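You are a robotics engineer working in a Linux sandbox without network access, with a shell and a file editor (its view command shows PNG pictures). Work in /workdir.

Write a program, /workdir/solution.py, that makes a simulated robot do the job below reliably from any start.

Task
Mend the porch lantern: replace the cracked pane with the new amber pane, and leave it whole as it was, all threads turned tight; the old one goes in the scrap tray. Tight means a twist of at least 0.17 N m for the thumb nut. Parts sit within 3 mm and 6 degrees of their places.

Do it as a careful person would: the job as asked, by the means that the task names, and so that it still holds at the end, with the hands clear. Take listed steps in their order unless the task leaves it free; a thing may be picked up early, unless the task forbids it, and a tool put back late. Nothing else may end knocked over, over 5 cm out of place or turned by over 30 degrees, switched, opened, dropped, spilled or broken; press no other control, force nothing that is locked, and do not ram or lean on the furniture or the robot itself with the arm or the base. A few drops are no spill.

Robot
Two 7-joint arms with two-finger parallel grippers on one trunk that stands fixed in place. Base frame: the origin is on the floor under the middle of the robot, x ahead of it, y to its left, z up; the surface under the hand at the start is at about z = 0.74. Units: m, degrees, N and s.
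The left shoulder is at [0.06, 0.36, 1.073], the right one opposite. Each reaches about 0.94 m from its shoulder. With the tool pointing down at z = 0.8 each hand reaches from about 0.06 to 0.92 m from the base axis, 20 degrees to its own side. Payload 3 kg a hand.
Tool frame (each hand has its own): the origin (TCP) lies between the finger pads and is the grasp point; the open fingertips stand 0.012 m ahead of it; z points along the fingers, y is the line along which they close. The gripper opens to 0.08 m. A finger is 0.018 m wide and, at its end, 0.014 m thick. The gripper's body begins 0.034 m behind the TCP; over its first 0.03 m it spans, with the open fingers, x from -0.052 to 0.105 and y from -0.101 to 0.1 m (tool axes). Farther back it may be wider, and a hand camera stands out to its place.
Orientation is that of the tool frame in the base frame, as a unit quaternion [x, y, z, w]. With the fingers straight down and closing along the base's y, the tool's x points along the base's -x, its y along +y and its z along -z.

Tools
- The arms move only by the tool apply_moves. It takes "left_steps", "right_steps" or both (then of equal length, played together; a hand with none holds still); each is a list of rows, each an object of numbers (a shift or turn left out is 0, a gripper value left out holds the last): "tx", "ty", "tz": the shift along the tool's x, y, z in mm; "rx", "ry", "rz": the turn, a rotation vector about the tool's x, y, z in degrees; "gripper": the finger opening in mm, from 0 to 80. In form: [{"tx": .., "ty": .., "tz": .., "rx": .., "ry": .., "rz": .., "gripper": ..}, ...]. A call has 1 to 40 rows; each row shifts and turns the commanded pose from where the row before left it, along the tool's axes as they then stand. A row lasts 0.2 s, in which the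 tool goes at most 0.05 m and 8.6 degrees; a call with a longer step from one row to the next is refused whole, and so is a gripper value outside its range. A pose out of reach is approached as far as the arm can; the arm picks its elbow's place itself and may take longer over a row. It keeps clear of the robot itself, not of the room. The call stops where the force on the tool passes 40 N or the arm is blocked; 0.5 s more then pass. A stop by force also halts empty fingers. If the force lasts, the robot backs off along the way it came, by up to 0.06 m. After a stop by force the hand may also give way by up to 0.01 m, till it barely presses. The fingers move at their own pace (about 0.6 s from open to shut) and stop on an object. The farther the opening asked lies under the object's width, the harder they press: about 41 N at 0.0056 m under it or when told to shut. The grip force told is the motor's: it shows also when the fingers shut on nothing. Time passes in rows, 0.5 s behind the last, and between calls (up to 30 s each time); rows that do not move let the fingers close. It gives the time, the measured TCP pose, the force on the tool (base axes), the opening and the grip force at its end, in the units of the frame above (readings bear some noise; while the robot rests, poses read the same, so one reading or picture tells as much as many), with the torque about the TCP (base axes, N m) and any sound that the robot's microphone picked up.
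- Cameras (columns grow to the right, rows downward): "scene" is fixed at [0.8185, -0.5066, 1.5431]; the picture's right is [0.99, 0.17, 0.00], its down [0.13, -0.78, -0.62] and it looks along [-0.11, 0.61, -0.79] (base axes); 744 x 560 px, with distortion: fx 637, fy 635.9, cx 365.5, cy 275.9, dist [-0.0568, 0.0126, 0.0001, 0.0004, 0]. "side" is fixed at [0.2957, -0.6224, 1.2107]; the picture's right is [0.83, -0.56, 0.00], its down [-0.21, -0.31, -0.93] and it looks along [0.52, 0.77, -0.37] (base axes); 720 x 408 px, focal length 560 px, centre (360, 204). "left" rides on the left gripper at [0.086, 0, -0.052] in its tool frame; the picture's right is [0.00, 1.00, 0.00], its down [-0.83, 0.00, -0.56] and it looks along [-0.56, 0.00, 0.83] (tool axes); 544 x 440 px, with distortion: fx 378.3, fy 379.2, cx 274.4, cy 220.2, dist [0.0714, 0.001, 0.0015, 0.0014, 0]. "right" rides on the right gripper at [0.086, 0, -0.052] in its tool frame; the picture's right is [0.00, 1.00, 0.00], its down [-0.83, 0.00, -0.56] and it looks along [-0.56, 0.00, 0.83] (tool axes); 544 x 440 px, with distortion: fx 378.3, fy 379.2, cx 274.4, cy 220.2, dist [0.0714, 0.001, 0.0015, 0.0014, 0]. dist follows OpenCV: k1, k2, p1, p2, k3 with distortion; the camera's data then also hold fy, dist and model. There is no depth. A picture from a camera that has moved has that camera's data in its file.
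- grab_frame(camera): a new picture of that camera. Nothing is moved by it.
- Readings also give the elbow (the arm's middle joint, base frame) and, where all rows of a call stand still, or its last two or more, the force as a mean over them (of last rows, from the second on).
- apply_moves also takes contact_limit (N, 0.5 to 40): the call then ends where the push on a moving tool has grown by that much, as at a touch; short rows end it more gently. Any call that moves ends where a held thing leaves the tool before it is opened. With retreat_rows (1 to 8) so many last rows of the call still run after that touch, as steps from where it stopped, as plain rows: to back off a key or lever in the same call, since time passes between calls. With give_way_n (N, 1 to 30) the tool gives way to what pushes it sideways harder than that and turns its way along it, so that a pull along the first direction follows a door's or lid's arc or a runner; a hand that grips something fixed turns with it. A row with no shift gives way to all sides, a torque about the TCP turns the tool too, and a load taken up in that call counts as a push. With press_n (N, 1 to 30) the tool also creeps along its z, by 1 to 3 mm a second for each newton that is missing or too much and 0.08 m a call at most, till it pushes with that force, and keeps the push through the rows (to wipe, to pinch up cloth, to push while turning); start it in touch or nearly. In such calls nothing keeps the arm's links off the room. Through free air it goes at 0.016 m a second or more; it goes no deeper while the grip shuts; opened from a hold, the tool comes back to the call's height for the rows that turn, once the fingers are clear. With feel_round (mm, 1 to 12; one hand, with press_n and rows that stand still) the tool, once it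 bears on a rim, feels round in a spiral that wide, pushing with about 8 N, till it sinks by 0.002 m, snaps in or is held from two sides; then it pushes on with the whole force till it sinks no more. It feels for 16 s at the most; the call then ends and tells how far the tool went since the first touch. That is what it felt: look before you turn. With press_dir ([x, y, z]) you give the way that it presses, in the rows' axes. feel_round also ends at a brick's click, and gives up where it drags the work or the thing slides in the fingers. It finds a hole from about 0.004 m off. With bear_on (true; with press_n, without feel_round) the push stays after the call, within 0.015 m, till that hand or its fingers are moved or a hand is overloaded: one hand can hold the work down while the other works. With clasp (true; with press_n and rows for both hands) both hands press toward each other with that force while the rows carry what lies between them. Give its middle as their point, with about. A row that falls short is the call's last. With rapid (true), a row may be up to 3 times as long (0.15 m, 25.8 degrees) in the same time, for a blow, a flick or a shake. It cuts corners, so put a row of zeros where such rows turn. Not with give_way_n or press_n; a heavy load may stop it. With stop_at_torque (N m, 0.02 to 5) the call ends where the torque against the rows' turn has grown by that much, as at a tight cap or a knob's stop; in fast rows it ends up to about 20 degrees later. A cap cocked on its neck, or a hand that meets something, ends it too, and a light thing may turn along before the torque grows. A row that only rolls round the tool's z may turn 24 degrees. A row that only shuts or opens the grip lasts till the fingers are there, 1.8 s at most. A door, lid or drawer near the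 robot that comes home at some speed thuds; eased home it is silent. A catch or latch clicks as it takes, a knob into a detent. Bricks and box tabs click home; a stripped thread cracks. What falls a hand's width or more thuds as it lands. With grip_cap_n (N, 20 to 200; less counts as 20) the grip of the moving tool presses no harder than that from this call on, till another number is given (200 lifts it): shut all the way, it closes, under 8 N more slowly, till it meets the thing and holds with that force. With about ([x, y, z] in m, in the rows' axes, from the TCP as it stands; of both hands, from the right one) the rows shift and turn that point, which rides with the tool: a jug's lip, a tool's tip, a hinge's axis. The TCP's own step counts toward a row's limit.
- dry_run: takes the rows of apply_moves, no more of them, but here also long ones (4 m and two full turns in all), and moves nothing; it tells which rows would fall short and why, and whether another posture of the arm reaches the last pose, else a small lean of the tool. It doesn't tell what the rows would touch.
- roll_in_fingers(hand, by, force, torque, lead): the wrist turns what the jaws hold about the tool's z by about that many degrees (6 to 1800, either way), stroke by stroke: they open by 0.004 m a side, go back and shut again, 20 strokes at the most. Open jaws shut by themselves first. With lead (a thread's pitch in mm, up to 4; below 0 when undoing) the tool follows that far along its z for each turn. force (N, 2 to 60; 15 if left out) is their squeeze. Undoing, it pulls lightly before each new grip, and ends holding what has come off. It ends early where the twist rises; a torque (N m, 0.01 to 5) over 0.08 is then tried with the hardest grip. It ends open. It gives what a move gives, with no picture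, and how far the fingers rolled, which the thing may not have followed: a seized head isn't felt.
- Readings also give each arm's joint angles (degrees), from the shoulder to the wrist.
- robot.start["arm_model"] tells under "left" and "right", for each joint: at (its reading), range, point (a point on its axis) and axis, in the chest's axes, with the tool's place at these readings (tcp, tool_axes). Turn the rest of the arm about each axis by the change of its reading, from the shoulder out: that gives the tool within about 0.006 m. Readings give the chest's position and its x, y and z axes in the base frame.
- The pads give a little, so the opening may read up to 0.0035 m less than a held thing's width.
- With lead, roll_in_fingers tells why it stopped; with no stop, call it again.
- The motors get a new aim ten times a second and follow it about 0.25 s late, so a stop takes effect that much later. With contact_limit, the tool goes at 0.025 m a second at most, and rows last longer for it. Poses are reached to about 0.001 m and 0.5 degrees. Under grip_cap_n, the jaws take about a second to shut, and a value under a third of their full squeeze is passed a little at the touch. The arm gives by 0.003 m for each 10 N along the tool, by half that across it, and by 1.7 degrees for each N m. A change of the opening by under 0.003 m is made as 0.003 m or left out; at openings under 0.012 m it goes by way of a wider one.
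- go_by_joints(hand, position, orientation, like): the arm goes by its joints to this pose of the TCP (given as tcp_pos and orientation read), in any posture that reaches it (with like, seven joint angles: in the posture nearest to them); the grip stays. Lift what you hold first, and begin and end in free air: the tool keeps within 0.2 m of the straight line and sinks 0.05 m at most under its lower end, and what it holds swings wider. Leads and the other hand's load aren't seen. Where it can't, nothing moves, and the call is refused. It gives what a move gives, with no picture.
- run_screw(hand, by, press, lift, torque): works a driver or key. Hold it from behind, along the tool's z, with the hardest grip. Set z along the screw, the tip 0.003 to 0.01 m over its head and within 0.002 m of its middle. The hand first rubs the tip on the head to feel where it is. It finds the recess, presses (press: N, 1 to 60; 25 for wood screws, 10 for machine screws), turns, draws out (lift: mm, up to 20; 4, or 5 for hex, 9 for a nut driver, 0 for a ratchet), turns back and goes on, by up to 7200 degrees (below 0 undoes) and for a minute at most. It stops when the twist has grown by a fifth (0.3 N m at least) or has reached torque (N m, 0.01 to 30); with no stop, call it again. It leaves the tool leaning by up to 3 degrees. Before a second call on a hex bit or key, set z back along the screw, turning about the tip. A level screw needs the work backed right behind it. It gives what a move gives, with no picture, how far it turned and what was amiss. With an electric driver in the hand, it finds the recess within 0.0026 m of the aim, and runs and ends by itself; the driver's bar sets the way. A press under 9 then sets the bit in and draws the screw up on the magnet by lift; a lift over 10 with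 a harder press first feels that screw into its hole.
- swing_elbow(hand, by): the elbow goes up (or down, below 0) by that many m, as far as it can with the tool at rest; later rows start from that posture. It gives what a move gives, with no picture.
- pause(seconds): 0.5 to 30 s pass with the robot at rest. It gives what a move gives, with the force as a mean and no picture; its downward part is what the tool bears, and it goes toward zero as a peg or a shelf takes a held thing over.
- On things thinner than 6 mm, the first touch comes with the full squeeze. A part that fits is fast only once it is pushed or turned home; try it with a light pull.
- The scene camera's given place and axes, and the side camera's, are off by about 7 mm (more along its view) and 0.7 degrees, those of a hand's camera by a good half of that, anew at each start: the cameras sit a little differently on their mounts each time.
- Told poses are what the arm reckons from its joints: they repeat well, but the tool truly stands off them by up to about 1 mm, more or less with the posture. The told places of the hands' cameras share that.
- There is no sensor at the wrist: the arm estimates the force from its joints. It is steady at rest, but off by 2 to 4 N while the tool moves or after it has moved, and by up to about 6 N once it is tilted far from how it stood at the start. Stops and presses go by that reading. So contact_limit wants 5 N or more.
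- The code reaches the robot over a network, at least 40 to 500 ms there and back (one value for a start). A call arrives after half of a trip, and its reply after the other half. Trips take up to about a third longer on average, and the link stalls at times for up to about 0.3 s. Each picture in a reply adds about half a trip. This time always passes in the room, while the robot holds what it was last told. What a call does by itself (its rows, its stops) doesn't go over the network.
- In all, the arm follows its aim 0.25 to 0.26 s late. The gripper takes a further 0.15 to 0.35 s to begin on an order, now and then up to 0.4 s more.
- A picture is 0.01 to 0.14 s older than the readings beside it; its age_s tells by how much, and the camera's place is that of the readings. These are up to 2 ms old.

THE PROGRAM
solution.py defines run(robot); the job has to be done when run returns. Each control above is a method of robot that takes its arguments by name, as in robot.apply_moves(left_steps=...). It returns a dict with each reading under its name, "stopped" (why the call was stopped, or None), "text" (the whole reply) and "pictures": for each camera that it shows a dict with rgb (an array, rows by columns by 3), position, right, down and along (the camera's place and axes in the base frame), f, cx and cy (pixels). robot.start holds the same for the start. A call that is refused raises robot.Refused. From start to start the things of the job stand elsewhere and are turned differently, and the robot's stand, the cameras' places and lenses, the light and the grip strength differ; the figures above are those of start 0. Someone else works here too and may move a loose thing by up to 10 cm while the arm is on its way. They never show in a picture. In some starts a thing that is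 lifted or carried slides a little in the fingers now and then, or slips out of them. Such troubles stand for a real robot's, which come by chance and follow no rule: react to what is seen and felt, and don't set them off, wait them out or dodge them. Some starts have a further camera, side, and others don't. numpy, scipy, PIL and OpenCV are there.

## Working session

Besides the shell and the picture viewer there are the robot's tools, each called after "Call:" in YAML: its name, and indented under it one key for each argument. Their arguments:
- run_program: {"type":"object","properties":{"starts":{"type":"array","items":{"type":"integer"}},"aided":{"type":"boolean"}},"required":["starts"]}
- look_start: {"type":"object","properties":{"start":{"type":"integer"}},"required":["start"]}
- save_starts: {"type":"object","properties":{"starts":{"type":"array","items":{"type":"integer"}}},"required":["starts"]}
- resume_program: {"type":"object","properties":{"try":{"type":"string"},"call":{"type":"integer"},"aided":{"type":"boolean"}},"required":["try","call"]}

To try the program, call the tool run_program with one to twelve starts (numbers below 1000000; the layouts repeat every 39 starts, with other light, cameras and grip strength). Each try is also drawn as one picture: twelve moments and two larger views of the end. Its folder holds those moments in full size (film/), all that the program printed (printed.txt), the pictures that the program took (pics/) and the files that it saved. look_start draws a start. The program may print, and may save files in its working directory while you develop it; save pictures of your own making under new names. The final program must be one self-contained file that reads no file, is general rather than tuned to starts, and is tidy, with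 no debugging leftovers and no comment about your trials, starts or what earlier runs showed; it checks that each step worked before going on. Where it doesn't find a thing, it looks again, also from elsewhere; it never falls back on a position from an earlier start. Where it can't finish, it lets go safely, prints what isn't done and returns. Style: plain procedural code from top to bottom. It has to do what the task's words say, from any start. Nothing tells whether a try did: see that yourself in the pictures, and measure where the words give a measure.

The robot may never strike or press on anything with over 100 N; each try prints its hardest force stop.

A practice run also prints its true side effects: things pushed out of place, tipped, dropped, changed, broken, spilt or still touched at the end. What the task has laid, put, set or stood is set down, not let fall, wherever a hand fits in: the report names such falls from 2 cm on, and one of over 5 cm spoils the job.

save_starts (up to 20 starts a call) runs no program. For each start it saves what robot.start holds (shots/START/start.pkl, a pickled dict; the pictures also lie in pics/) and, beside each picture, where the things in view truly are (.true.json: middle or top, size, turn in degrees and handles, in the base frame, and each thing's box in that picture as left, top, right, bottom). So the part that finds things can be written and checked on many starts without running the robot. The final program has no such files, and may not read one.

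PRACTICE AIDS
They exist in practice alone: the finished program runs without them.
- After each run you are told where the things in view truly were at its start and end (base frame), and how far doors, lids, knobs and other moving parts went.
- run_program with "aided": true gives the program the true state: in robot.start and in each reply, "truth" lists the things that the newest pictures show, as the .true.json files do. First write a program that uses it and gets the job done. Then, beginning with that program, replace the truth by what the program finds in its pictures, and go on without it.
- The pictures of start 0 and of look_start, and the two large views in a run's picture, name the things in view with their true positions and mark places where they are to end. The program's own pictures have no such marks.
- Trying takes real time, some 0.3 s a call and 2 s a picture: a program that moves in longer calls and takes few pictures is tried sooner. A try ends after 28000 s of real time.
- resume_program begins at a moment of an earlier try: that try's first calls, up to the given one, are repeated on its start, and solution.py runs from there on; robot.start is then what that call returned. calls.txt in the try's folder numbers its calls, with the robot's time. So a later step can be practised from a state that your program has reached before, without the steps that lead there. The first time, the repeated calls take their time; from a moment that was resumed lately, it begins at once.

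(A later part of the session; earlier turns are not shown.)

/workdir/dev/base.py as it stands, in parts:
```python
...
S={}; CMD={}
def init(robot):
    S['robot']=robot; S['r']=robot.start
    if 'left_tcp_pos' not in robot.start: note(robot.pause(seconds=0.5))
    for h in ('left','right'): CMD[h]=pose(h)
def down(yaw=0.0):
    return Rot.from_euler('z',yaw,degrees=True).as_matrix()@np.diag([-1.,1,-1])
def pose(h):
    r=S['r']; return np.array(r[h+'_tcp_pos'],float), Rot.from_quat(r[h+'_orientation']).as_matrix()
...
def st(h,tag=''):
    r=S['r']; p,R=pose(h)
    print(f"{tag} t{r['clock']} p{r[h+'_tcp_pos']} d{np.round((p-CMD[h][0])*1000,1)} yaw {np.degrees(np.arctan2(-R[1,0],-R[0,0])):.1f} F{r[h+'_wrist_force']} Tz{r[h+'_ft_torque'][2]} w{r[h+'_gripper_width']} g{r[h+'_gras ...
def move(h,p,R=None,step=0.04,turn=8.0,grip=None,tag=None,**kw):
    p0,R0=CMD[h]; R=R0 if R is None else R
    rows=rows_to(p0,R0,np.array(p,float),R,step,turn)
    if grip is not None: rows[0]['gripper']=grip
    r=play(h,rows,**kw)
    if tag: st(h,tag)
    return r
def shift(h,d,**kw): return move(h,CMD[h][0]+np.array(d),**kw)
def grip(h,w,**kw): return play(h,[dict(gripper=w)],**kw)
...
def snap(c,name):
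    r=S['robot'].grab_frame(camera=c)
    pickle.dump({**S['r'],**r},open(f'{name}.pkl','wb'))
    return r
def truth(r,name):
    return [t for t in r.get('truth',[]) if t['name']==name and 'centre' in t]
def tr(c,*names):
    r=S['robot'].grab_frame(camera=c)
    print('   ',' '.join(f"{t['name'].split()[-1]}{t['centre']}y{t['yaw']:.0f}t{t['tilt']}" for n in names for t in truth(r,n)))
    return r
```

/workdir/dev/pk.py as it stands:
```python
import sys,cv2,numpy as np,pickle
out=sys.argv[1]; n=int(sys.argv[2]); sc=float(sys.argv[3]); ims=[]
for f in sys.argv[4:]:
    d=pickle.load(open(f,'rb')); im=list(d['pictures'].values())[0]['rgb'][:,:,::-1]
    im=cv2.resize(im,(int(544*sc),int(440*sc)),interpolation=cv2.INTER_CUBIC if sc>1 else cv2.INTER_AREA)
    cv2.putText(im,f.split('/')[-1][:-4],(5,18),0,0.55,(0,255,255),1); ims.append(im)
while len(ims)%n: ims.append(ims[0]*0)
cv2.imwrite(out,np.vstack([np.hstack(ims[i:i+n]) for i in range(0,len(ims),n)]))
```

View /workdir/v/t.png

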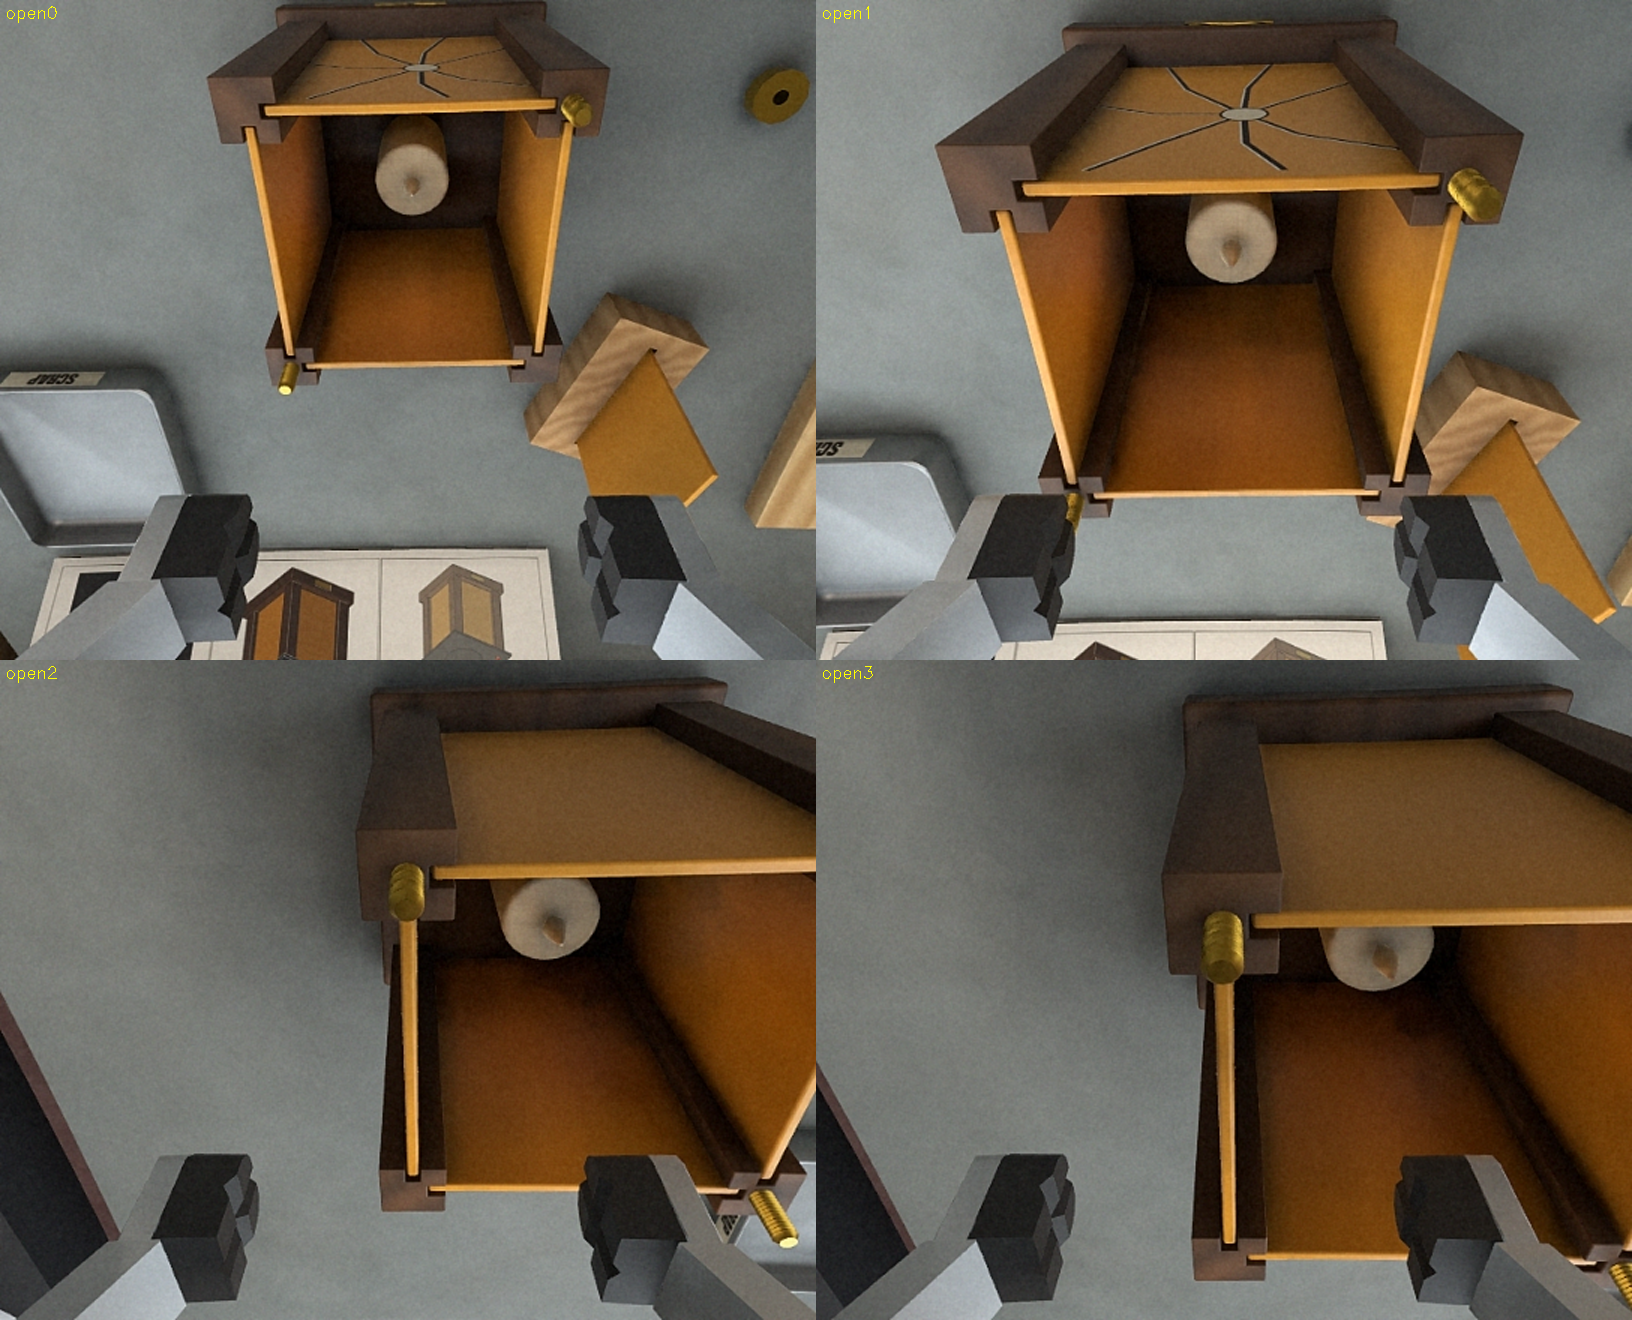

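View /workdir/v/t2.png

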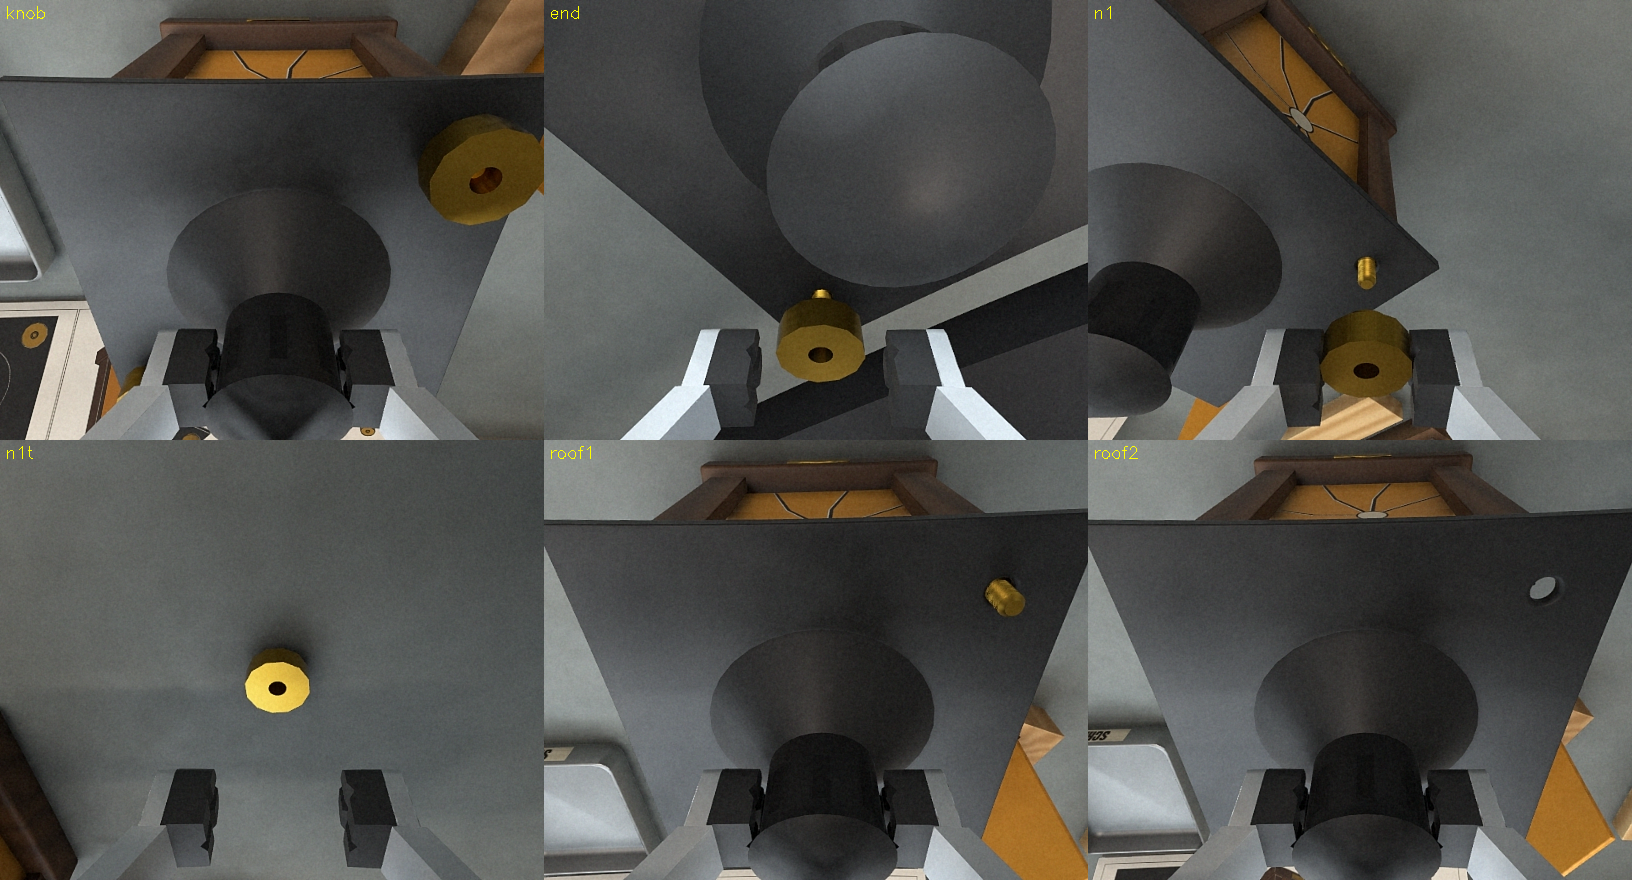

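```bash
cd /workdir; tail -2 runs/007_start1/calls.txt; cat > dev/e5.py <<'E'
def rx(a): return Rot.from_euler('x',a,degrees=True).as_matrix()
def run(robot):
    init(robot)
    move('left',[0.432,0.046,1.0]); move('left',[0.5,0.3,1.05],down(0))
    h='right'
    move(h,[0.431,0.045,0.95],down(91),grip=24); snap(h,'old0')
    move(h,[0.431,0.045,0.866],step=0.02,tag='at pane')
    grip(h,0); st(h,'gripped'); snap(h,'old1')
    shift(h,[0,0,0.145],step=0.01,tag='out'); snap(h,'old2'); tr('scene','cracked pane','lantern frame')
    T=np.array([0.708,-0.19,0.744]); th=37
    move(h,[0.6,-0.19,1.0],down(90))
    d=np.array([np.cos(np.radians(th)),0,-np.sin(np.radians(th))])
    R=np.column_stack([[0,-1,0],np.cross(d,[0,-1,0]),d])
    foot=T+[0.064,0,0.002]
    move(h,foot-0.108*d+[0,0,0.06],R,tag='over'); snap(h,'old3')
    move(h,foot-0.108*d+[0,0,0.002],step=0.01,tag='low'); tr('scene','cracked pane','scrap tray')
    for w in (15,30,45,60,80):
        grip(h,w); st(h,'open'); tr('side','cracked pane','scrap tray')
    snap(h,'old4')
    for i in range(5):
        shift(h,[-0.005,0,0.002]); st(h,'back'); tr('side','cracked pane','scrap tray')
    shift(h,[-0.03,0,0.08]); snap(h,'old5')
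    move(h,[0.5,-0.35,1.1],down(0))
    h='left'
    R=down(-22)@rx(-3)
    c=np.array([0.634,0.169,0.807]); up=-R[:,2]; print('up',up)
    move(h,[0.62,0.169,0.98],down(-22),grip=30); snap(h,'new0')
    move(h,c+up*0.10,R); snap(h,'new1')
    move(h,c+up*0.0485,R,step=0.02); grip(h,0); st(h,'gripped'); snap(h,'new2')
    shift(h,up*0.04,step=0.01,tag='lift'); snap(h,'new3'); tr('scene','amber pane','pane stand')
    shift(h,[0,0,0.12])
    move(h,[0.431,0.045,1.01],down(-89),tag='over'); snap(h,'new4')
    move(h,[0.431,0.045,0.99],step=0.01,tag='over'); snap(h,'new5'); tr('scene','amber pane')
    move(h,[0.431,0.045,0.97],contact_limit=6,tag='in'); snap(h,'new6')
    move(h,[0.431,0.045,0.86],contact_limit=8,tag='in'); snap(h,'new7'); tr('scene','amber pane','lantern frame')
E
cat dev/base.py dev/e5.py > solution.py
```

```text
168 321.1 s apply_moves
169 321.5 s grab_frame
```

Call:
resume_program:
  try: "007_start1"
  call: 169
  aided: true

```text
start 1: the program ran to its end; ended at 397 s after 60 calls; force stops 2, the hardest at 55 N; side effects: lantern frame was pushed out of place; lantern pane0 is still touched; picture: runs/008_start1/film.png
truly, at the start (base frame, m): amber pane middle [0.634, 0.169, 0.807], turned -22.0 degrees; amber pane middle [0.678, -0.001, 0.817], turned 0.0 degrees; amber pane middle [0.724, 0.045, 0.817], turned 90.0 degrees; amber pane middle [0.678, 0.091, 0.817], turned -180.0 degrees; lantern roof middle [0.678, 0.045, 0.905], turned -90.0 degrees; thumb nut middle [0.632, 0.091, 0.889], turned -90.0 degrees; thumb nut middle [0.724, -0.001, 0.889], turned -90.0 degrees; cracked pane middle [0.632, 0.045, 0.817], turned -90.0 degrees; scrap tray top [0.708, -0.19, 0.744], turned -90.0 degrees; aluminum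 fence middle [0.698, 0.417, 0.766], turned 0.0 degrees; pine blank middle [0.698, 0.333, 0.749], turned 0.0 degrees; stop peg middle [0.658, 0.468, 0.767], turned -90.0 degrees; pane stand middle [0.635, 0.172, 0.755], turned -22.0 degrees; peg holder middle [0.698, 0.44, 0.75], turned -90.0 degrees; stop peg middle [0.738, 0.468, 0.767], turned -90.0 degrees; scrap tray middle [0.708, -0.19, 0.752], turned -90.0 degrees
truly, at the end (base frame, m): amber pane middle [0.431, 0.046, 0.8], turned -89.0 degrees; amber pane middle [0.434, 0.302, 0.817], turned 0.0 degrees; amber pane middle [0.48, 0.349, 0.817], turned 90.0 degrees; lantern roof middle [0.434, 0.349, 0.905], turned -90.0 degrees; thumb nut middle [0.481, 0.303, 0.889], turned -41.0 degrees; scrap tray top [0.708, -0.19, 0.744], turned -90.0 degrees; pane stand middle [0.635, 0.172, 0.755], turned -22.0 degrees; lantern frame middle [0.434, 0.348, 0.815], turned -90.0 degrees; scrap tray middle [0.708, -0.19, 0.752], turned -90.0 degrees; pine blank middle [0.698, 0.333, 0.749], turned 0.0 degrees
, 0.1] Tz-0.37 w0.03 g0.0 j7 -45.6
    tray[0.708, -0.19, 0.752]y-90t0
open t350.0 p[0.6851, -0.1902, 0.8635] d[-0.6 -0.2 50.5] yaw 90.0 F[0.7, 2.0, 0.0] Tz-0.37 w0.0449 g0.0 j7 -45.6
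    tray[0.708, -0.19, 0.752]y-90t0
open t351.9 p[0.6851, -0.1902, 0.8635] d[-0.6 -0.2 50.5] yaw 90.0 F[0.8, 2.0, -0.1] Tz-0.36 w0.0601 g0.0 j7 -45.6
    tray[0.708, -0.19, 0.752]y-90t0
open t353.9 p[0.6851, -0.1902, 0.8635] d[-0.6 -0.2 50.5] yaw 90.0 F[0.8, 2.0, 0.0] Tz-0.36 w0.0799 g0.0 j7 -45.6
    tray[0.708, -0.19, 0.752]y-90t0
back t356.0 p[0.6805, -0.1895, 0.8656] d[-0.2  0.5 50.6] yaw 90.1 F[2.1, 1.3, -0.7] Tz-0.26 w0.0799 g0.0 j7 -50.5
    tray[0.708, -0.19, 0.752]y-90t0
back t357.7 p[0.6749, -0.1896, 0.8699] d[-0.8  0.4 52.9] yaw 89.5 F[2.7, 1.5, 1.0] Tz-0.15 w0.0799 g0.1 j7 -55.0
    tray[0.708, -0.19, 0.752]y-90t0
back t359.3 p[0.675, -0.1895, 0.8699] d[ 4.3  0.5 50.9] yaw 89.5 F[2.7, 1.4, 0.8] Tz-0.14 w0.0799 g0.0 j7 -55.0
    tray[0.708, -0.19, 0.752]y-90t0
back t360.8 p[0.6705, -0.1901, 0.8719] d[ 4.8 -0.1 50.9] yaw 89.3 F[2.4, 0.6, -1.3] Tz-0.13 w0.0799 g0.0 j7 -49.7
    tray[0.708, -0.19, 0.752]y-90t0
back t362.5 p[0.6657, -0.1889, 0.8748] d[ 5.   1.1 51.8] yaw 89.5 F[1.0, 0.4, -0.5] Tz-0.17 w0.0799 g0.1 j7 -46.3
    tray[0.708, -0.19, 0.752]y-90t0
up [-0.01960539 -0.04852505  0.99862953]
gripped t377.2 p[0.6331, 0.1665, 0.8547] d[ 0.1 -0.1 -0.7] yaw -22.0 F[-2.1, -0.6, -0.5] Tz0.12 w0.0026 g37.6 j7 -6.0
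lift t379.5 p[0.6327, 0.1642, 0.8946] d[ 0.4 -0.5 -0.8] yaw -22.0 F[-0.9, 1.7, -4.1] Tz0.06 w0.0017 g37.7 j7 -4.9
    pane[0.633, 0.168, 0.827]y-22t3 pane[0.434, 0.302, 0.817]y0t0 pane[0.48, 0.349, 0.817]y90t0 stand[0.635, 0.172, 0.755]y-22t0
over t385.0 p[0.4309, 0.0447, 1.0097] d[-0.1 -0.3 -0.3] yaw -89.0 F[-1.0, 0.6, -2.0] Tz0.05 w0.0017 g38.2 j7 -48.1
over t386.8 p[0.431, 0.0449, 0.9895] d[-0.  -0.1 -0.5] yaw -88.9 F[-1.4, -1.1, 0.2] Tz0.05 w0.0017 g37.6 j7 -48.1
    pane[0.431, 0.046, 0.921]y-89t1 pane[0.434, 0.302, 0.817]y0t0 pane[0.48, 0.349, 0.817]y90t0
in t389.5 p[0.4313, 0.0447, 0.9695] d[ 0.3 -0.3 -0.5] yaw -88.9 F[-0.7, 0.1, -1.2] Tz0.19 w0.0017 g38.0 j7 -48.2
STOPPED stopped in row 3 (left hand): the force on the tool changed by as much as was asked; the commanded pose now lies on the row's line, as far along as th
in t395.3 p[0.4311, 0.0449, 0.8682] d[0. 0. 0.] yaw -88.9 F[-0.2, -0.3, -1.1] Tz0.03 w0.0017 g37.8 j7 -48.6
    pane[0.431, 0.046, 0.8]y-89t1 pane[0.434, 0.302, 0.817]y0t0 pane[0.48, 0.349, 0.817]y90t0 frame[0.434, 0.348, 0.815]y-90t0
```

```bash
cd /workdir; d=$(ls -d runs/* | tail -1); echo $d; cut -c1-200 $d/printed.txt | head -24; python3 dev/pk.py v/t.png 4 0.85 $d/old{1,2,4,5}.pkl $d/new{0,1,2,3,4,5,6,7}.pkl
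```

```text
runs/008_start1
at pane t330.4 p[0.4304, 0.0452, 0.8665] d[-0.6  0.2  0.5] yaw 91.0 F[1.2, -1.7, -1.8] Tz0.0 w0.0241 g0.0 j7 -37.4
gripped t331.9 p[0.4304, 0.0451, 0.8664] d[-0.6  0.1  0.4] yaw 91.0 F[1.3, -1.7, -1.8] Tz0.01 w0.0 g28.0 j7 -37.4
out t336.2 p[0.4309, 0.0449, 1.0124] d[-0.1 -0.1  1.4] yaw 91.0 F[1.6, 0.0, -2.9] Tz-0.03 w0.0 g28.0 j7 -42.5
    frame[0.434, 0.348, 0.815]y-90t0
over t342.5 p[0.685, -0.1905, 0.872] d[-0.7 -0.5  1. ] yaw 90.1 F[2.5, 1.3, -2.3] Tz-0.21 w0.0 g27.9 j7 -37.7
low t344.2 p[0.6852, -0.1903, 0.8636] d[-0.5 -0.3 50.6] yaw 90.0 F[0.7, 2.0, 0.1] Tz-0.36 w0.0 g27.7 j7 -45.6
    tray[0.708, -0.19, 0.752]y-90t0
open t346.2 p[0.6851, -0.1902, 0.8635] d[-0.6 -0.2 50.5] yaw 90.0 F[0.6, 1.9, 0.0] Tz-0.36 w0.0149 g0.1 j7 -45.6
    tray[0.708, -0.19, 0.752]y-90t0
open t348.0 p[0.6851, -0.1902, 0.8635] d[-0.6 -0.2 50.5] yaw 90.0 F[0.7, 2.1, 0.1] Tz-0.37 w0.03 g0.0 j7 -45.6
    tray[0.708, -0.19, 0.752]y-90t0
open t350.0 p[0.6851, -0.1902, 0.8635] d[-0.6 -0.2 50.5] yaw 90.0 F[0.7, 2.0, 0.0] Tz-0.37 w0.0449 g0.0 j7 -45.6
    tray[0.708, -0.19, 0.752]y-90t0
open t351.9 p[0.6851, -0.1902, 0.8635] d[-0.6 -0.2 50.5] yaw 90.0 F[0.8, 2.0, -0.1] Tz-0.36 w0.0601 g0.0 j7 -45.6
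    tray[0.708, -0.19, 0.752]y-90t0
open t353.9 p[0.6851, -0.1902, 0.8635] d[-0.6 -0.2 50.5] yaw 90.0 F[0.8, 2.0, 0.0] Tz-0.36 w0.0799 g0.0 j7 -45.6
    tray[0.708, -0.19, 0.752]y-90t0
back t356.0 p[0.6805, -0.1895, 0.8656] d[-0.2  0.5 50.6] yaw 90.1 F[2.1, 1.3, -0.7] Tz-0.26 w0.0799 g0.0 j7 -50.5
    tray[0.708, -0.19, 0.752]y-90t0
back t357.7 p[0.6749, -0.1896, 0.8699] d[-0.8  0.4 52.9] yaw 89.5 F[2.7, 1.5, 1.0] Tz-0.15 w0.0799 g0.1 j7 -55.0
    tray[0.708, -0.19, 0.752]y-90t0
back t359.3 p[0.675, -0.1895, 0.8699] d[ 4.3  0.5 50.9] yaw 89.5 F[2.7, 1.4, 0.8] Tz-0.14 w0.0799 g0.0 j7 -55.0
    tray[0.708, -0.19, 0.752]y-90t0
back t360.8 p[0.6705, -0.1901, 0.8719] d[ 4.8 -0.1 50.9] yaw 89.3 F[2.4, 0.6, -1.3] Tz-0.13 w0.0799 g0.0 j7 -49.7
```

View /workdir/v/t.png

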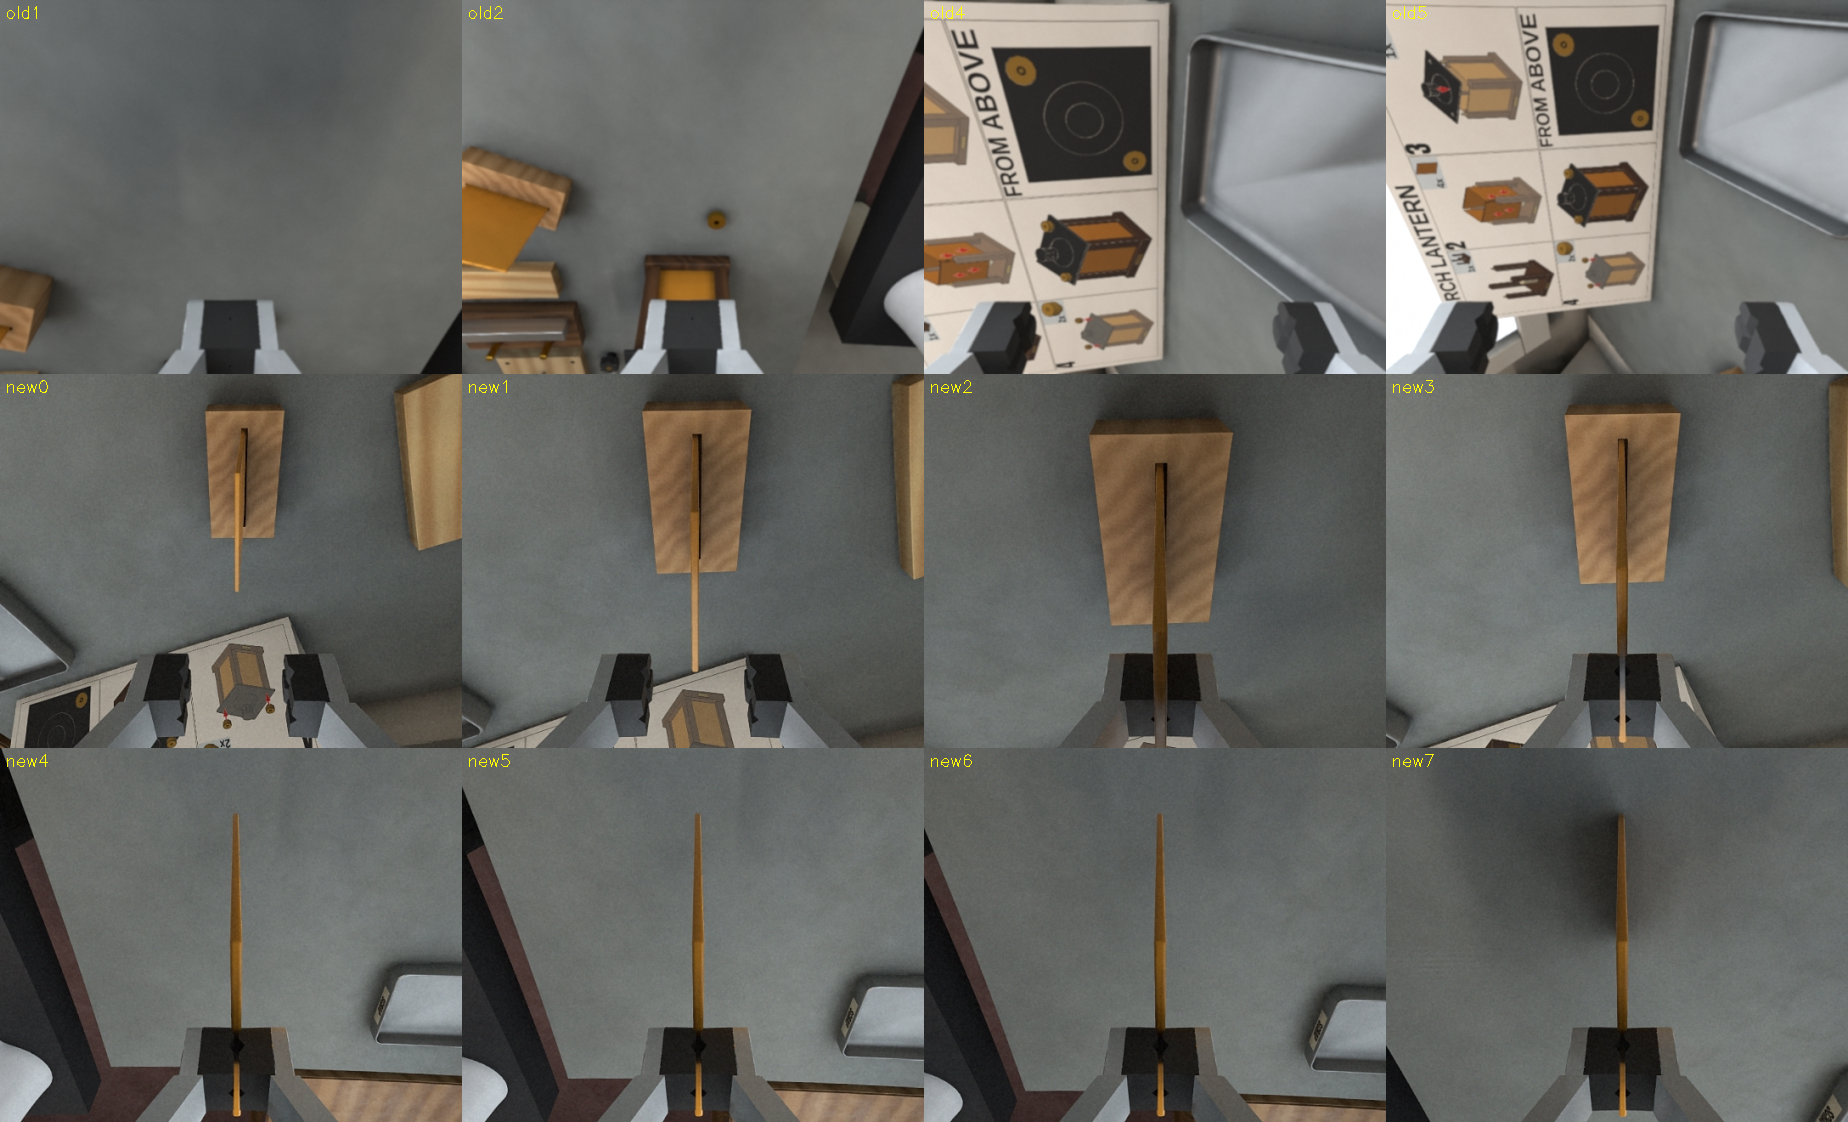

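View /workdir/runs/008_start1/film.png

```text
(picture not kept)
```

```bash
cd /workdir; paste <(sed -n '84,125p' runs/007_start1/calls.txt) <(sed -n '84,125p' runs/008_start1/calls.txt) | awk '{printf "%s:%s/%s ", $1,$2,$6}'; echo; python3 -c "
import pickle
for n in ('old3','old4'):
    d=pickle.load(open('runs/008_start1/%s.pkl'%n,'rb')); print(d['right_joint angles'],d['right_elbow'],[k for k in d if 'short' in k or 'reach' in k])
print(d.keys())
"
```

```text
84:157.3/157.3 85:160.6/160.6 86:161.6/161.6 87:164.4/164.4 88:165.8/165.8 89:167.2/167.2 90:169.2/169.2 91:169.5/169.5 92:171.8/171.8 93:173.4/173.5 94:175.4/175.0 95:176.8/176.4 96:178.1/177.7 97:178.4/178.0 98:179.0/178.5 99:181.0/180.6 100:184.0/182.8 101:186.6/185.5 102:188.4/187.1 103:190.6/188.6 104:191.9/189.8 105:193.9/191.9 106:195.2/193.1 107:198.0/196.0 108:199.3/197.4 109:202.6/200.7 110:204.1/202.1 111:207.5/205.7 112:208.8/207.1 113:212.0/210.4 114:213.5/211.8 115:216.9/215.2 116:218.4/216.7 117:221.8/220.1 118:223.2/221.8 119:226.7/225.2 120:227.9/226.6 121:231.1/229.9 122:232.6/231.4 123:236.0/234.8 124:237.4/236.3 125:240.7/239.7 
[63.6, 50.3, -51.6, 128.9, -10.8, -32.7, -37.7] [0.2408, -0.1421, 1.235] []
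[60.4, 49.0, -46.3, 128.6, -4.1, -32.9, -45.6] [0.2481, -0.15, 1.237] []
dict_keys(['stopped', 'text', 'clock', 'left_tcp_pos', 'left_orientation', 'left_wrist_force', 'left_mean force', 'left_ft_torque', 'left_gripper_width', 'left_grasp_force', 'left_joint angles', 'left_elbow', 'right_tcp_pos', 'right_orientation', 'right_wrist_force', 'right_mean force', 'right_ft_torque', 'right_gripper_width', 'right_grasp_force', 'right_joint angles', 'right_elbow', "right joints allow a turn about the tool's z of", 'chest position', 'chest axes', 'stops so far', 'truth', 'pictures', 'taken'])
```

```bash
cd /workdir; cat > dev/e6.py <<'E'
def rx(a): return Rot.from_euler('x',a,degrees=True).as_matrix()
def newp(r):
    c=[t for t in truth(r,'amber pane') if abs(t['centre'][2]-0.817)>0.002 or t['tilt']>0 or abs((t['yaw']+45)%90-45)>1]
    return c[0] if c else None
def inhand(tag):
    r=snap('left',tag); t=newp(r)
    if t is None: t=newp(S['robot'].grab_frame(camera='scene'))
    p,R=pose('left')
    print(tag,'t',S['r']['clock'],None if t is None else (np.round(R.T@(t['centre']-p)*1000).tolist(),t['yaw'],t['tilt']),'w',S['r']['left_gripper_width'],S['r']['left_grasp_force'],end=' | ')
def run(robot):
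    init(robot)
    h='left'
    t=newp(robot.start); print('start',t['centre'],t['yaw'],end=' ')
    for k in range(3):
        c=np.array(t['centre'])
        move(h,[c[0]-0.02,c[1],1.0],down(t['yaw']),grip=30)
        t=newp(robot.grab_frame(camera='left')); 
        if np.linalg.norm(c-t['centre'])<0.002: break
        print('MOVED',t['centre'],t['yaw'])
    R=down(t['yaw'])@rx(-3); up=-R[:,2]
    move(h,c+up*0.09,R); move(h,c+up*0.0415,R,step=0.02); grip(h,0); inhand('grip')
    shift(h,up*0.04,step=0.01); inhand('l1')
    shift(h,up*0.12,step=0.02); inhand('l2')
    p=CMD[h][0].copy()
    move(h,[0.45,c[1],p[2]],down(-90)); inhand('c1')
    move(h,[0.45,c[1]-0.12,p[2]]); inhand('c2')
    move(h,[0.45,c[1],p[2]]); inhand('c3')
    move(h,p,R); inhand('c4')
    print()
E
cat dev/base.py dev/e6.py > solution.py
```

```text
(no output)
```

Call:
run_program:
  starts: [1,2,3,4]
  aided: true

```text
start 1: the program ran to its end; ended at 23 s after 18 calls; force stops 0; side effects: lantern pane0 is still touched; picture: runs/009_start1/film.png
truly, at the start (base frame, m): amber pane middle [0.634, 0.169, 0.807], turned -22.0 degrees; amber pane middle [0.678, -0.001, 0.817], turned 0.0 degrees; amber pane middle [0.724, 0.045, 0.817], turned 90.0 degrees; amber pane middle [0.678, 0.091, 0.817], turned -180.0 degrees; lantern roof middle [0.678, 0.045, 0.905], turned -90.0 degrees; thumb nut middle [0.632, 0.091, 0.889], turned -90.0 degrees; thumb nut middle [0.724, -0.001, 0.889], turned -90.0 degrees; cracked pane middle [0.632, 0.045, 0.817], turned -90.0 degrees; scrap tray top [0.708, -0.19, 0.744], turned -90.0 degrees; aluminum fence middle [0.698, 0.417, 0.766], turned 0.0 degrees; pine blank middle [0.698, 0.333, 0.749], turned 0.0 degrees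; stop peg middle [0.658, 0.468, 0.767], turned -90.0 degrees; pane stand middle [0.635, 0.172, 0.755], turned -22.0 degrees; peg holder middle [0.698, 0.44, 0.75], turned -90.0 degrees; stop peg middle [0.738, 0.468, 0.767], turned -90.0 degrees; scrap tray middle [0.708, -0.19, 0.752], turned -90.0 degrees
truly, at the end (base frame, m): amber pane middle [0.627, 0.163, 0.955], turned -22.0 degrees; amber pane middle [0.678, -0.001, 0.817], turned 0.0 degrees; amber pane middle [0.724, 0.045, 0.817], turned 90.0 degrees; amber pane middle [0.678, 0.091, 0.817], turned 180.0 degrees; lantern roof middle [0.678, 0.045, 0.905], turned -90.0 degrees; thumb nut middle [0.632, 0.091, 0.889], turned -90.0 degrees; thumb nut middle [0.724, -0.001, 0.889], turned -90.0 degrees; cracked pane middle [0.632, 0.045, 0.817], turned -90.0 degrees; scrap tray top [0.708, -0.19, 0.744], turned -90.0 degrees; pane stand middle [0.631, 0.172, 0.755], turned -22.0 degrees; lantern frame middle [0.678, 0.045, 0.815], turned -90.0 degrees; pine blank middle [0.698, 0.333, 0.749], turned 0.0 degrees; aluminum fence middle [0.698, 0.417, 0.766], turned 0.0 degrees; peg holder middle [0.698, 0.44, 0.75], turned -90.0 degrees; stop peg middle [0.658, 0.468, 0.767], turned -90.0 degrees; lantern leaflet middle [0.923, -0.052, 0.873], turned -89.0 degrees
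start [0.634, 0.169, 0.807] -22.0 grip t 6.9 ([4.0, 0.0, 54.0], -23.0, 1) w 0.0026 38.0 | l1 t 9.2 ([4.0, 0.0, 53.0], -22.0, 3) w 0.0026 38.2 | l2 t 11.8 ([4.0, -0.0, 53.0], -22.0, 3) w 0.0026 37.6 | c1 t 14.9 ([4.0, 0.0, 53.0], -90.0, 2) w 0.0026 37.8 | c2 t 16.9 ([4.0, 0.0, 52.0], -90.0, 2) w 0.0026 37.9 | c3 t 18.9 ([4.0, 1.0, 53.0], -90.0, 2) w 0.0026 38.3 | c4 t 22.1 ([4.0, -1.0, 54.0], -22.0, 4) w 0.0026 38.2 |

start 2: the program ran to its end; ended at 18 s after 18 calls; force stops 0; side effects: lantern pane0 is still touched; picture: runs/009_start2/film.png
truly, at the start (base frame, m): amber pane middle [0.672, 0.105, 0.807], turned 5.0 degrees; amber pane middle [0.778, -0.101, 0.817], turned 0.0 degrees; amber pane middle [0.778, -0.009, 0.817], turned -180.0 degrees; lantern roof middle [0.778, -0.055, 0.905], turned -90.0 degrees; thumb nut middle [0.732, -0.009, 0.889], turned -90.0 degrees; thumb nut middle [0.824, -0.101, 0.889], turned -90.0 degrees; cracked pane middle [0.732, -0.055, 0.817], turned -90.0 degrees; scrap tray top [0.808, -0.29, 0.744], turned -90.0 degrees; pane stand middle [0.672, 0.108, 0.755], turned 5.0 degrees; scrap tray middle [0.808, -0.29, 0.752], turned -90.0 degrees
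truly, at the end (base frame, m): amber pane middle [0.673, 0.096, 0.967], turned 5.0 degrees; amber pane middle [0.778, -0.101, 0.817], turned 0.0 degrees; amber pane middle [0.778, -0.009, 0.817], turned -180.0 degrees; lantern roof middle [0.778, -0.055, 0.905], turned -90.0 degrees; thumb nut middle [0.732, -0.009, 0.889], turned -90.0 degrees; thumb nut middle [0.824, -0.101, 0.889], turned -90.0 degrees; cracked pane middle [0.732, -0.055, 0.817], turned -90.0 degrees; scrap tray top [0.808, -0.29, 0.744], turned -90.0 degrees; pane stand middle [0.672, 0.108, 0.755], turned 5.0 degrees; lantern frame middle [0.778, -0.055, 0.815], turned -90.0 degrees; pine blank middle [0.798, 0.233, 0.749], turned 0.0 degrees; aluminum fence middle [0.798, 0.317, 0.766], turned 0.0 degrees; stop peg middle [0.758, 0.368, 0.767], turned -90.0 degrees; peg holder middle [0.798, 0.34, 0.75], turned -90.0 degrees; stop peg middle [0.838, 0.368, 0.767], turned -90.0 degrees; scrap tray middle [0.808, -0.29, 0.752], turned -90.0 degrees
start [0.672, 0.105, 0.807] 5.0 grip t 5.5 ([-0.0, -0.0, 42.0], 5.0, 3) w 0.0027 42.7 | l1 t 7.2 ([-0.0, 0.0, 42.0], 5.0, 3) w 0.0027 43.6 | l2 t 9.1 ([-0.0, -0.0, 42.0], 5.0, 3) w 0.0027 42.6 | c1 t 12.3 ([-1.0, 1.0, 41.0], -90.0, 0) w 0.0027 43.0 | c2 t 13.8 ([-1.0, -0.0, 41.0], -90.0, 0) w 0.0027 42.7 | c3 t 15.2 ([-1.0, 0.0, 41.0], -90.0, 0) w 0.0027 43.5 | c4 t 18.3 ([-1.0, -0.0, 41.0], 5.0, 3) w 0.0027 43.1 |

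start 3: the program ran to its end; ended at 21 s after 18 calls; force stops 0; side effects: lantern pane0 is still touched; picture: runs/009_start3/film.png
truly, at the start (base frame, m): amber pane middle [0.722, 0.175, 0.807], turned 35.0 degrees; amber pane middle [0.678, -0.001, 0.817], turned 0.0 degrees; amber pane middle [0.678, 0.091, 0.817], turned -180.0 degrees; lantern roof middle [0.678, 0.045, 0.905], turned -90.0 degrees; thumb nut middle [0.632, 0.091, 0.889], turned -90.0 degrees; thumb nut middle [0.724, -0.001, 0.889], turned -90.0 degrees; cracked pane middle [0.632, 0.045, 0.817], turned -90.0 degrees; scrap tray top [0.708, -0.19, 0.744], turned -90.0 degrees; lantern frame middle [0.678, 0.045, 0.815], turned -90.0 degrees; pane stand middle [0.72, 0.178, 0.755], turned 35.0 degrees; pine blank middle [0.698, 0.333, 0.749], turned 0.0 degrees; aluminum fence middle [0.698, 0.417, 0.766], turned 0.0 degrees; stop peg middle [0.658, 0.468, 0.767], turned -90.0 degrees; scrap tray middle [0.708, -0.19, 0.752], turned -90.0 degrees; peg holder middle [0.698, 0.44, 0.75], turned -90.0 degrees
truly, at the end (base frame, m): amber pane middle [0.727, 0.168, 0.967], turned 35.0 degrees; amber pane middle [0.678, -0.001, 0.817], turned 0.0 degrees; amber pane middle [0.678, 0.091, 0.817], turned -180.0 degrees; lantern roof middle [0.678, 0.045, 0.905], turned -90.0 degrees; thumb nut middle [0.632, 0.091, 0.889], turned -90.0 degrees; thumb nut middle [0.724, -0.001, 0.889], turned -90.0 degrees; cracked pane middle [0.632, 0.045, 0.817], turned -90.0 degrees; scrap tray top [0.708, -0.19, 0.744], turned -90.0 degrees; pane stand middle [0.72, 0.178, 0.755], turned 35.0 degrees; lantern frame middle [0.678, 0.045, 0.815], turned -90.0 degrees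; pine blank middle [0.698, 0.333, 0.749], turned 0.0 degrees; aluminum fence middle [0.698, 0.417, 0.766], turned 0.0 degrees; peg holder middle [0.698, 0.44, 0.75], turned -90.0 degrees; lantern leaflet middle [0.927, -0.102, 0.873], turned -94.0 degrees; stop peg middle [0.738, 0.468, 0.767], turned -90.0 degrees; scrap tray middle [0.708, -0.19, 0.752], turned -90.0 degrees
start [0.722, 0.175, 0.807] 35.0 grip t 5.8 ([0.0, -0.0, 41.0], 35.0, 3) w 0.0024 44.6 | l1 t 7.5 ([0.0, 1.0, 41.0], 35.0, 3) w 0.0024 43.8 | l2 t 9.5 ([0.0, 0.0, 41.0], 35.0, 3) w 0.0024 44.0 | c1 t 13.5 ([2.0, -0.0, 40.0], -90.0, 0) w 0.0024 44.2 | c2 t 15.1 ([1.0, 1.0, 41.0], -90.0, 0) w 0.0024 43.7 | c3 t 16.6 ([2.0, 0.0, 41.0], -90.0, 0) w 0.0024 43.9 | c4 t 20.6 ([0.0, 0.0, 41.0], 35.0, 3) w 0.0024 43.9 |

start 4: the program ran to its end; ended at 24 s after 18 calls; force stops 1, the hardest at 40 N; side effects: lantern pane0 is still touched; picture: runs/009_start4/film.png
truly, at the start (base frame, m): amber pane middle [0.705, 0.167, 0.807], turned 18.0 degrees; amber pane middle [0.728, -0.001, 0.817], turned 0.0 degrees; amber pane middle [0.728, 0.091, 0.817], turned -180.0 degrees; lantern roof middle [0.728, 0.045, 0.905], turned -90.0 degrees; thumb nut middle [0.682, 0.091, 0.889], turned -90.0 degrees; thumb nut middle [0.774, -0.001, 0.889], turned -90.0 degrees; cracked pane middle [0.682, 0.045, 0.817], turned -90.0 degrees; scrap tray top [0.758, -0.19, 0.744], turned -90.0 degrees; aluminum fence middle [0.748, 0.417, 0.766], turned 0.0 degrees; pine blank middle [0.748, 0.333, 0.749], turned 0.0 degrees; pane stand middle [0.704, 0.17, 0.755], turned 18.0 degrees; stop peg middle [0.708, 0.468, 0.767], turned -90.0 degrees; peg holder middle [0.748, 0.44, 0.75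], turned -90.0 degrees; stop peg middle [0.788, 0.468, 0.767], turned -90.0 degrees; lantern frame middle [0.728, 0.045, 0.815], turned -90.0 degrees; star knob middle [0.62, 0.545, 0.752], turned 90.0 degrees
truly, at the end (base frame, m): amber pane middle [0.708, 0.158, 0.967], turned 18.0 degrees; amber pane middle [0.728, -0.001, 0.817], turned 0.0 degrees; lantern roof middle [0.728, 0.045, 0.905], turned -90.0 degrees; thumb nut middle [0.682, 0.091, 0.889], turned -90.0 degrees; thumb nut middle [0.774, -0.001, 0.889], turned -90.0 degrees; cracked pane middle [0.682, 0.045, 0.817], turned -90.0 degrees; scrap tray top [0.758, -0.19, 0.744], turned -90.0 degrees; pane stand middle [0.704, 0.168, 0.755], turned 18.0 degrees; lantern frame middle [0.728, 0.045, 0.815], turned -90.0 degrees; pine blank middle [0.748, 0.333, 0.749], turned 0.0 degrees; aluminum fence middle [0.748, 0.417, 0.766], turned 0.0 degrees; peg holder middle [0.748, 0.44, 0.75], turned -90.0 degrees; lantern leaflet middle [0.975, -0.07, 0.873], turned -83.0 degrees; stop peg middle [0.708, 0.468, 0.767], turned -90.0 degrees; stop peg middle [0.788, 0.468, 0.767], turned -90.0 degrees; scrap tray middle [0.758, -0.19, 0.752], turned -90.0 degrees
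start [0.705, 0.167, 0.807] 18.0 STOPPED stopped in row 3 (left hand): the force on the tool passed its limit at 40 N (the readings are from after the stop); the commanded pose is now the mea
grip t 6.6 ([1.0, -0.0, 52.0], 18.0, 3) w 0.0026 40.2 | l1 t 8.9 ([1.0, 0.0, 52.0], 18.0, 2) w 0.0026 40.1 | l2 t 11.3 ([1.0, 0.0, 52.0], 18.0, 2) w 0.0026 39.8 | c1 t 15.4 ([1.0, -0.0, 52.0], -90.0, 0) w 0.0026 40.5 | c2 t 17.5 ([1.0, -1.0, 52.0], -90.0, 0) w 0.0026 39.9 | c3 t 19.4 ([1.0, -0.0, 52.0], -90.0, 0) w 0.0026 40.0 | c4 t 23.4 ([1.0, 0.0, 52.0], 18.0, 3) w 0.0026 40.6 |
```

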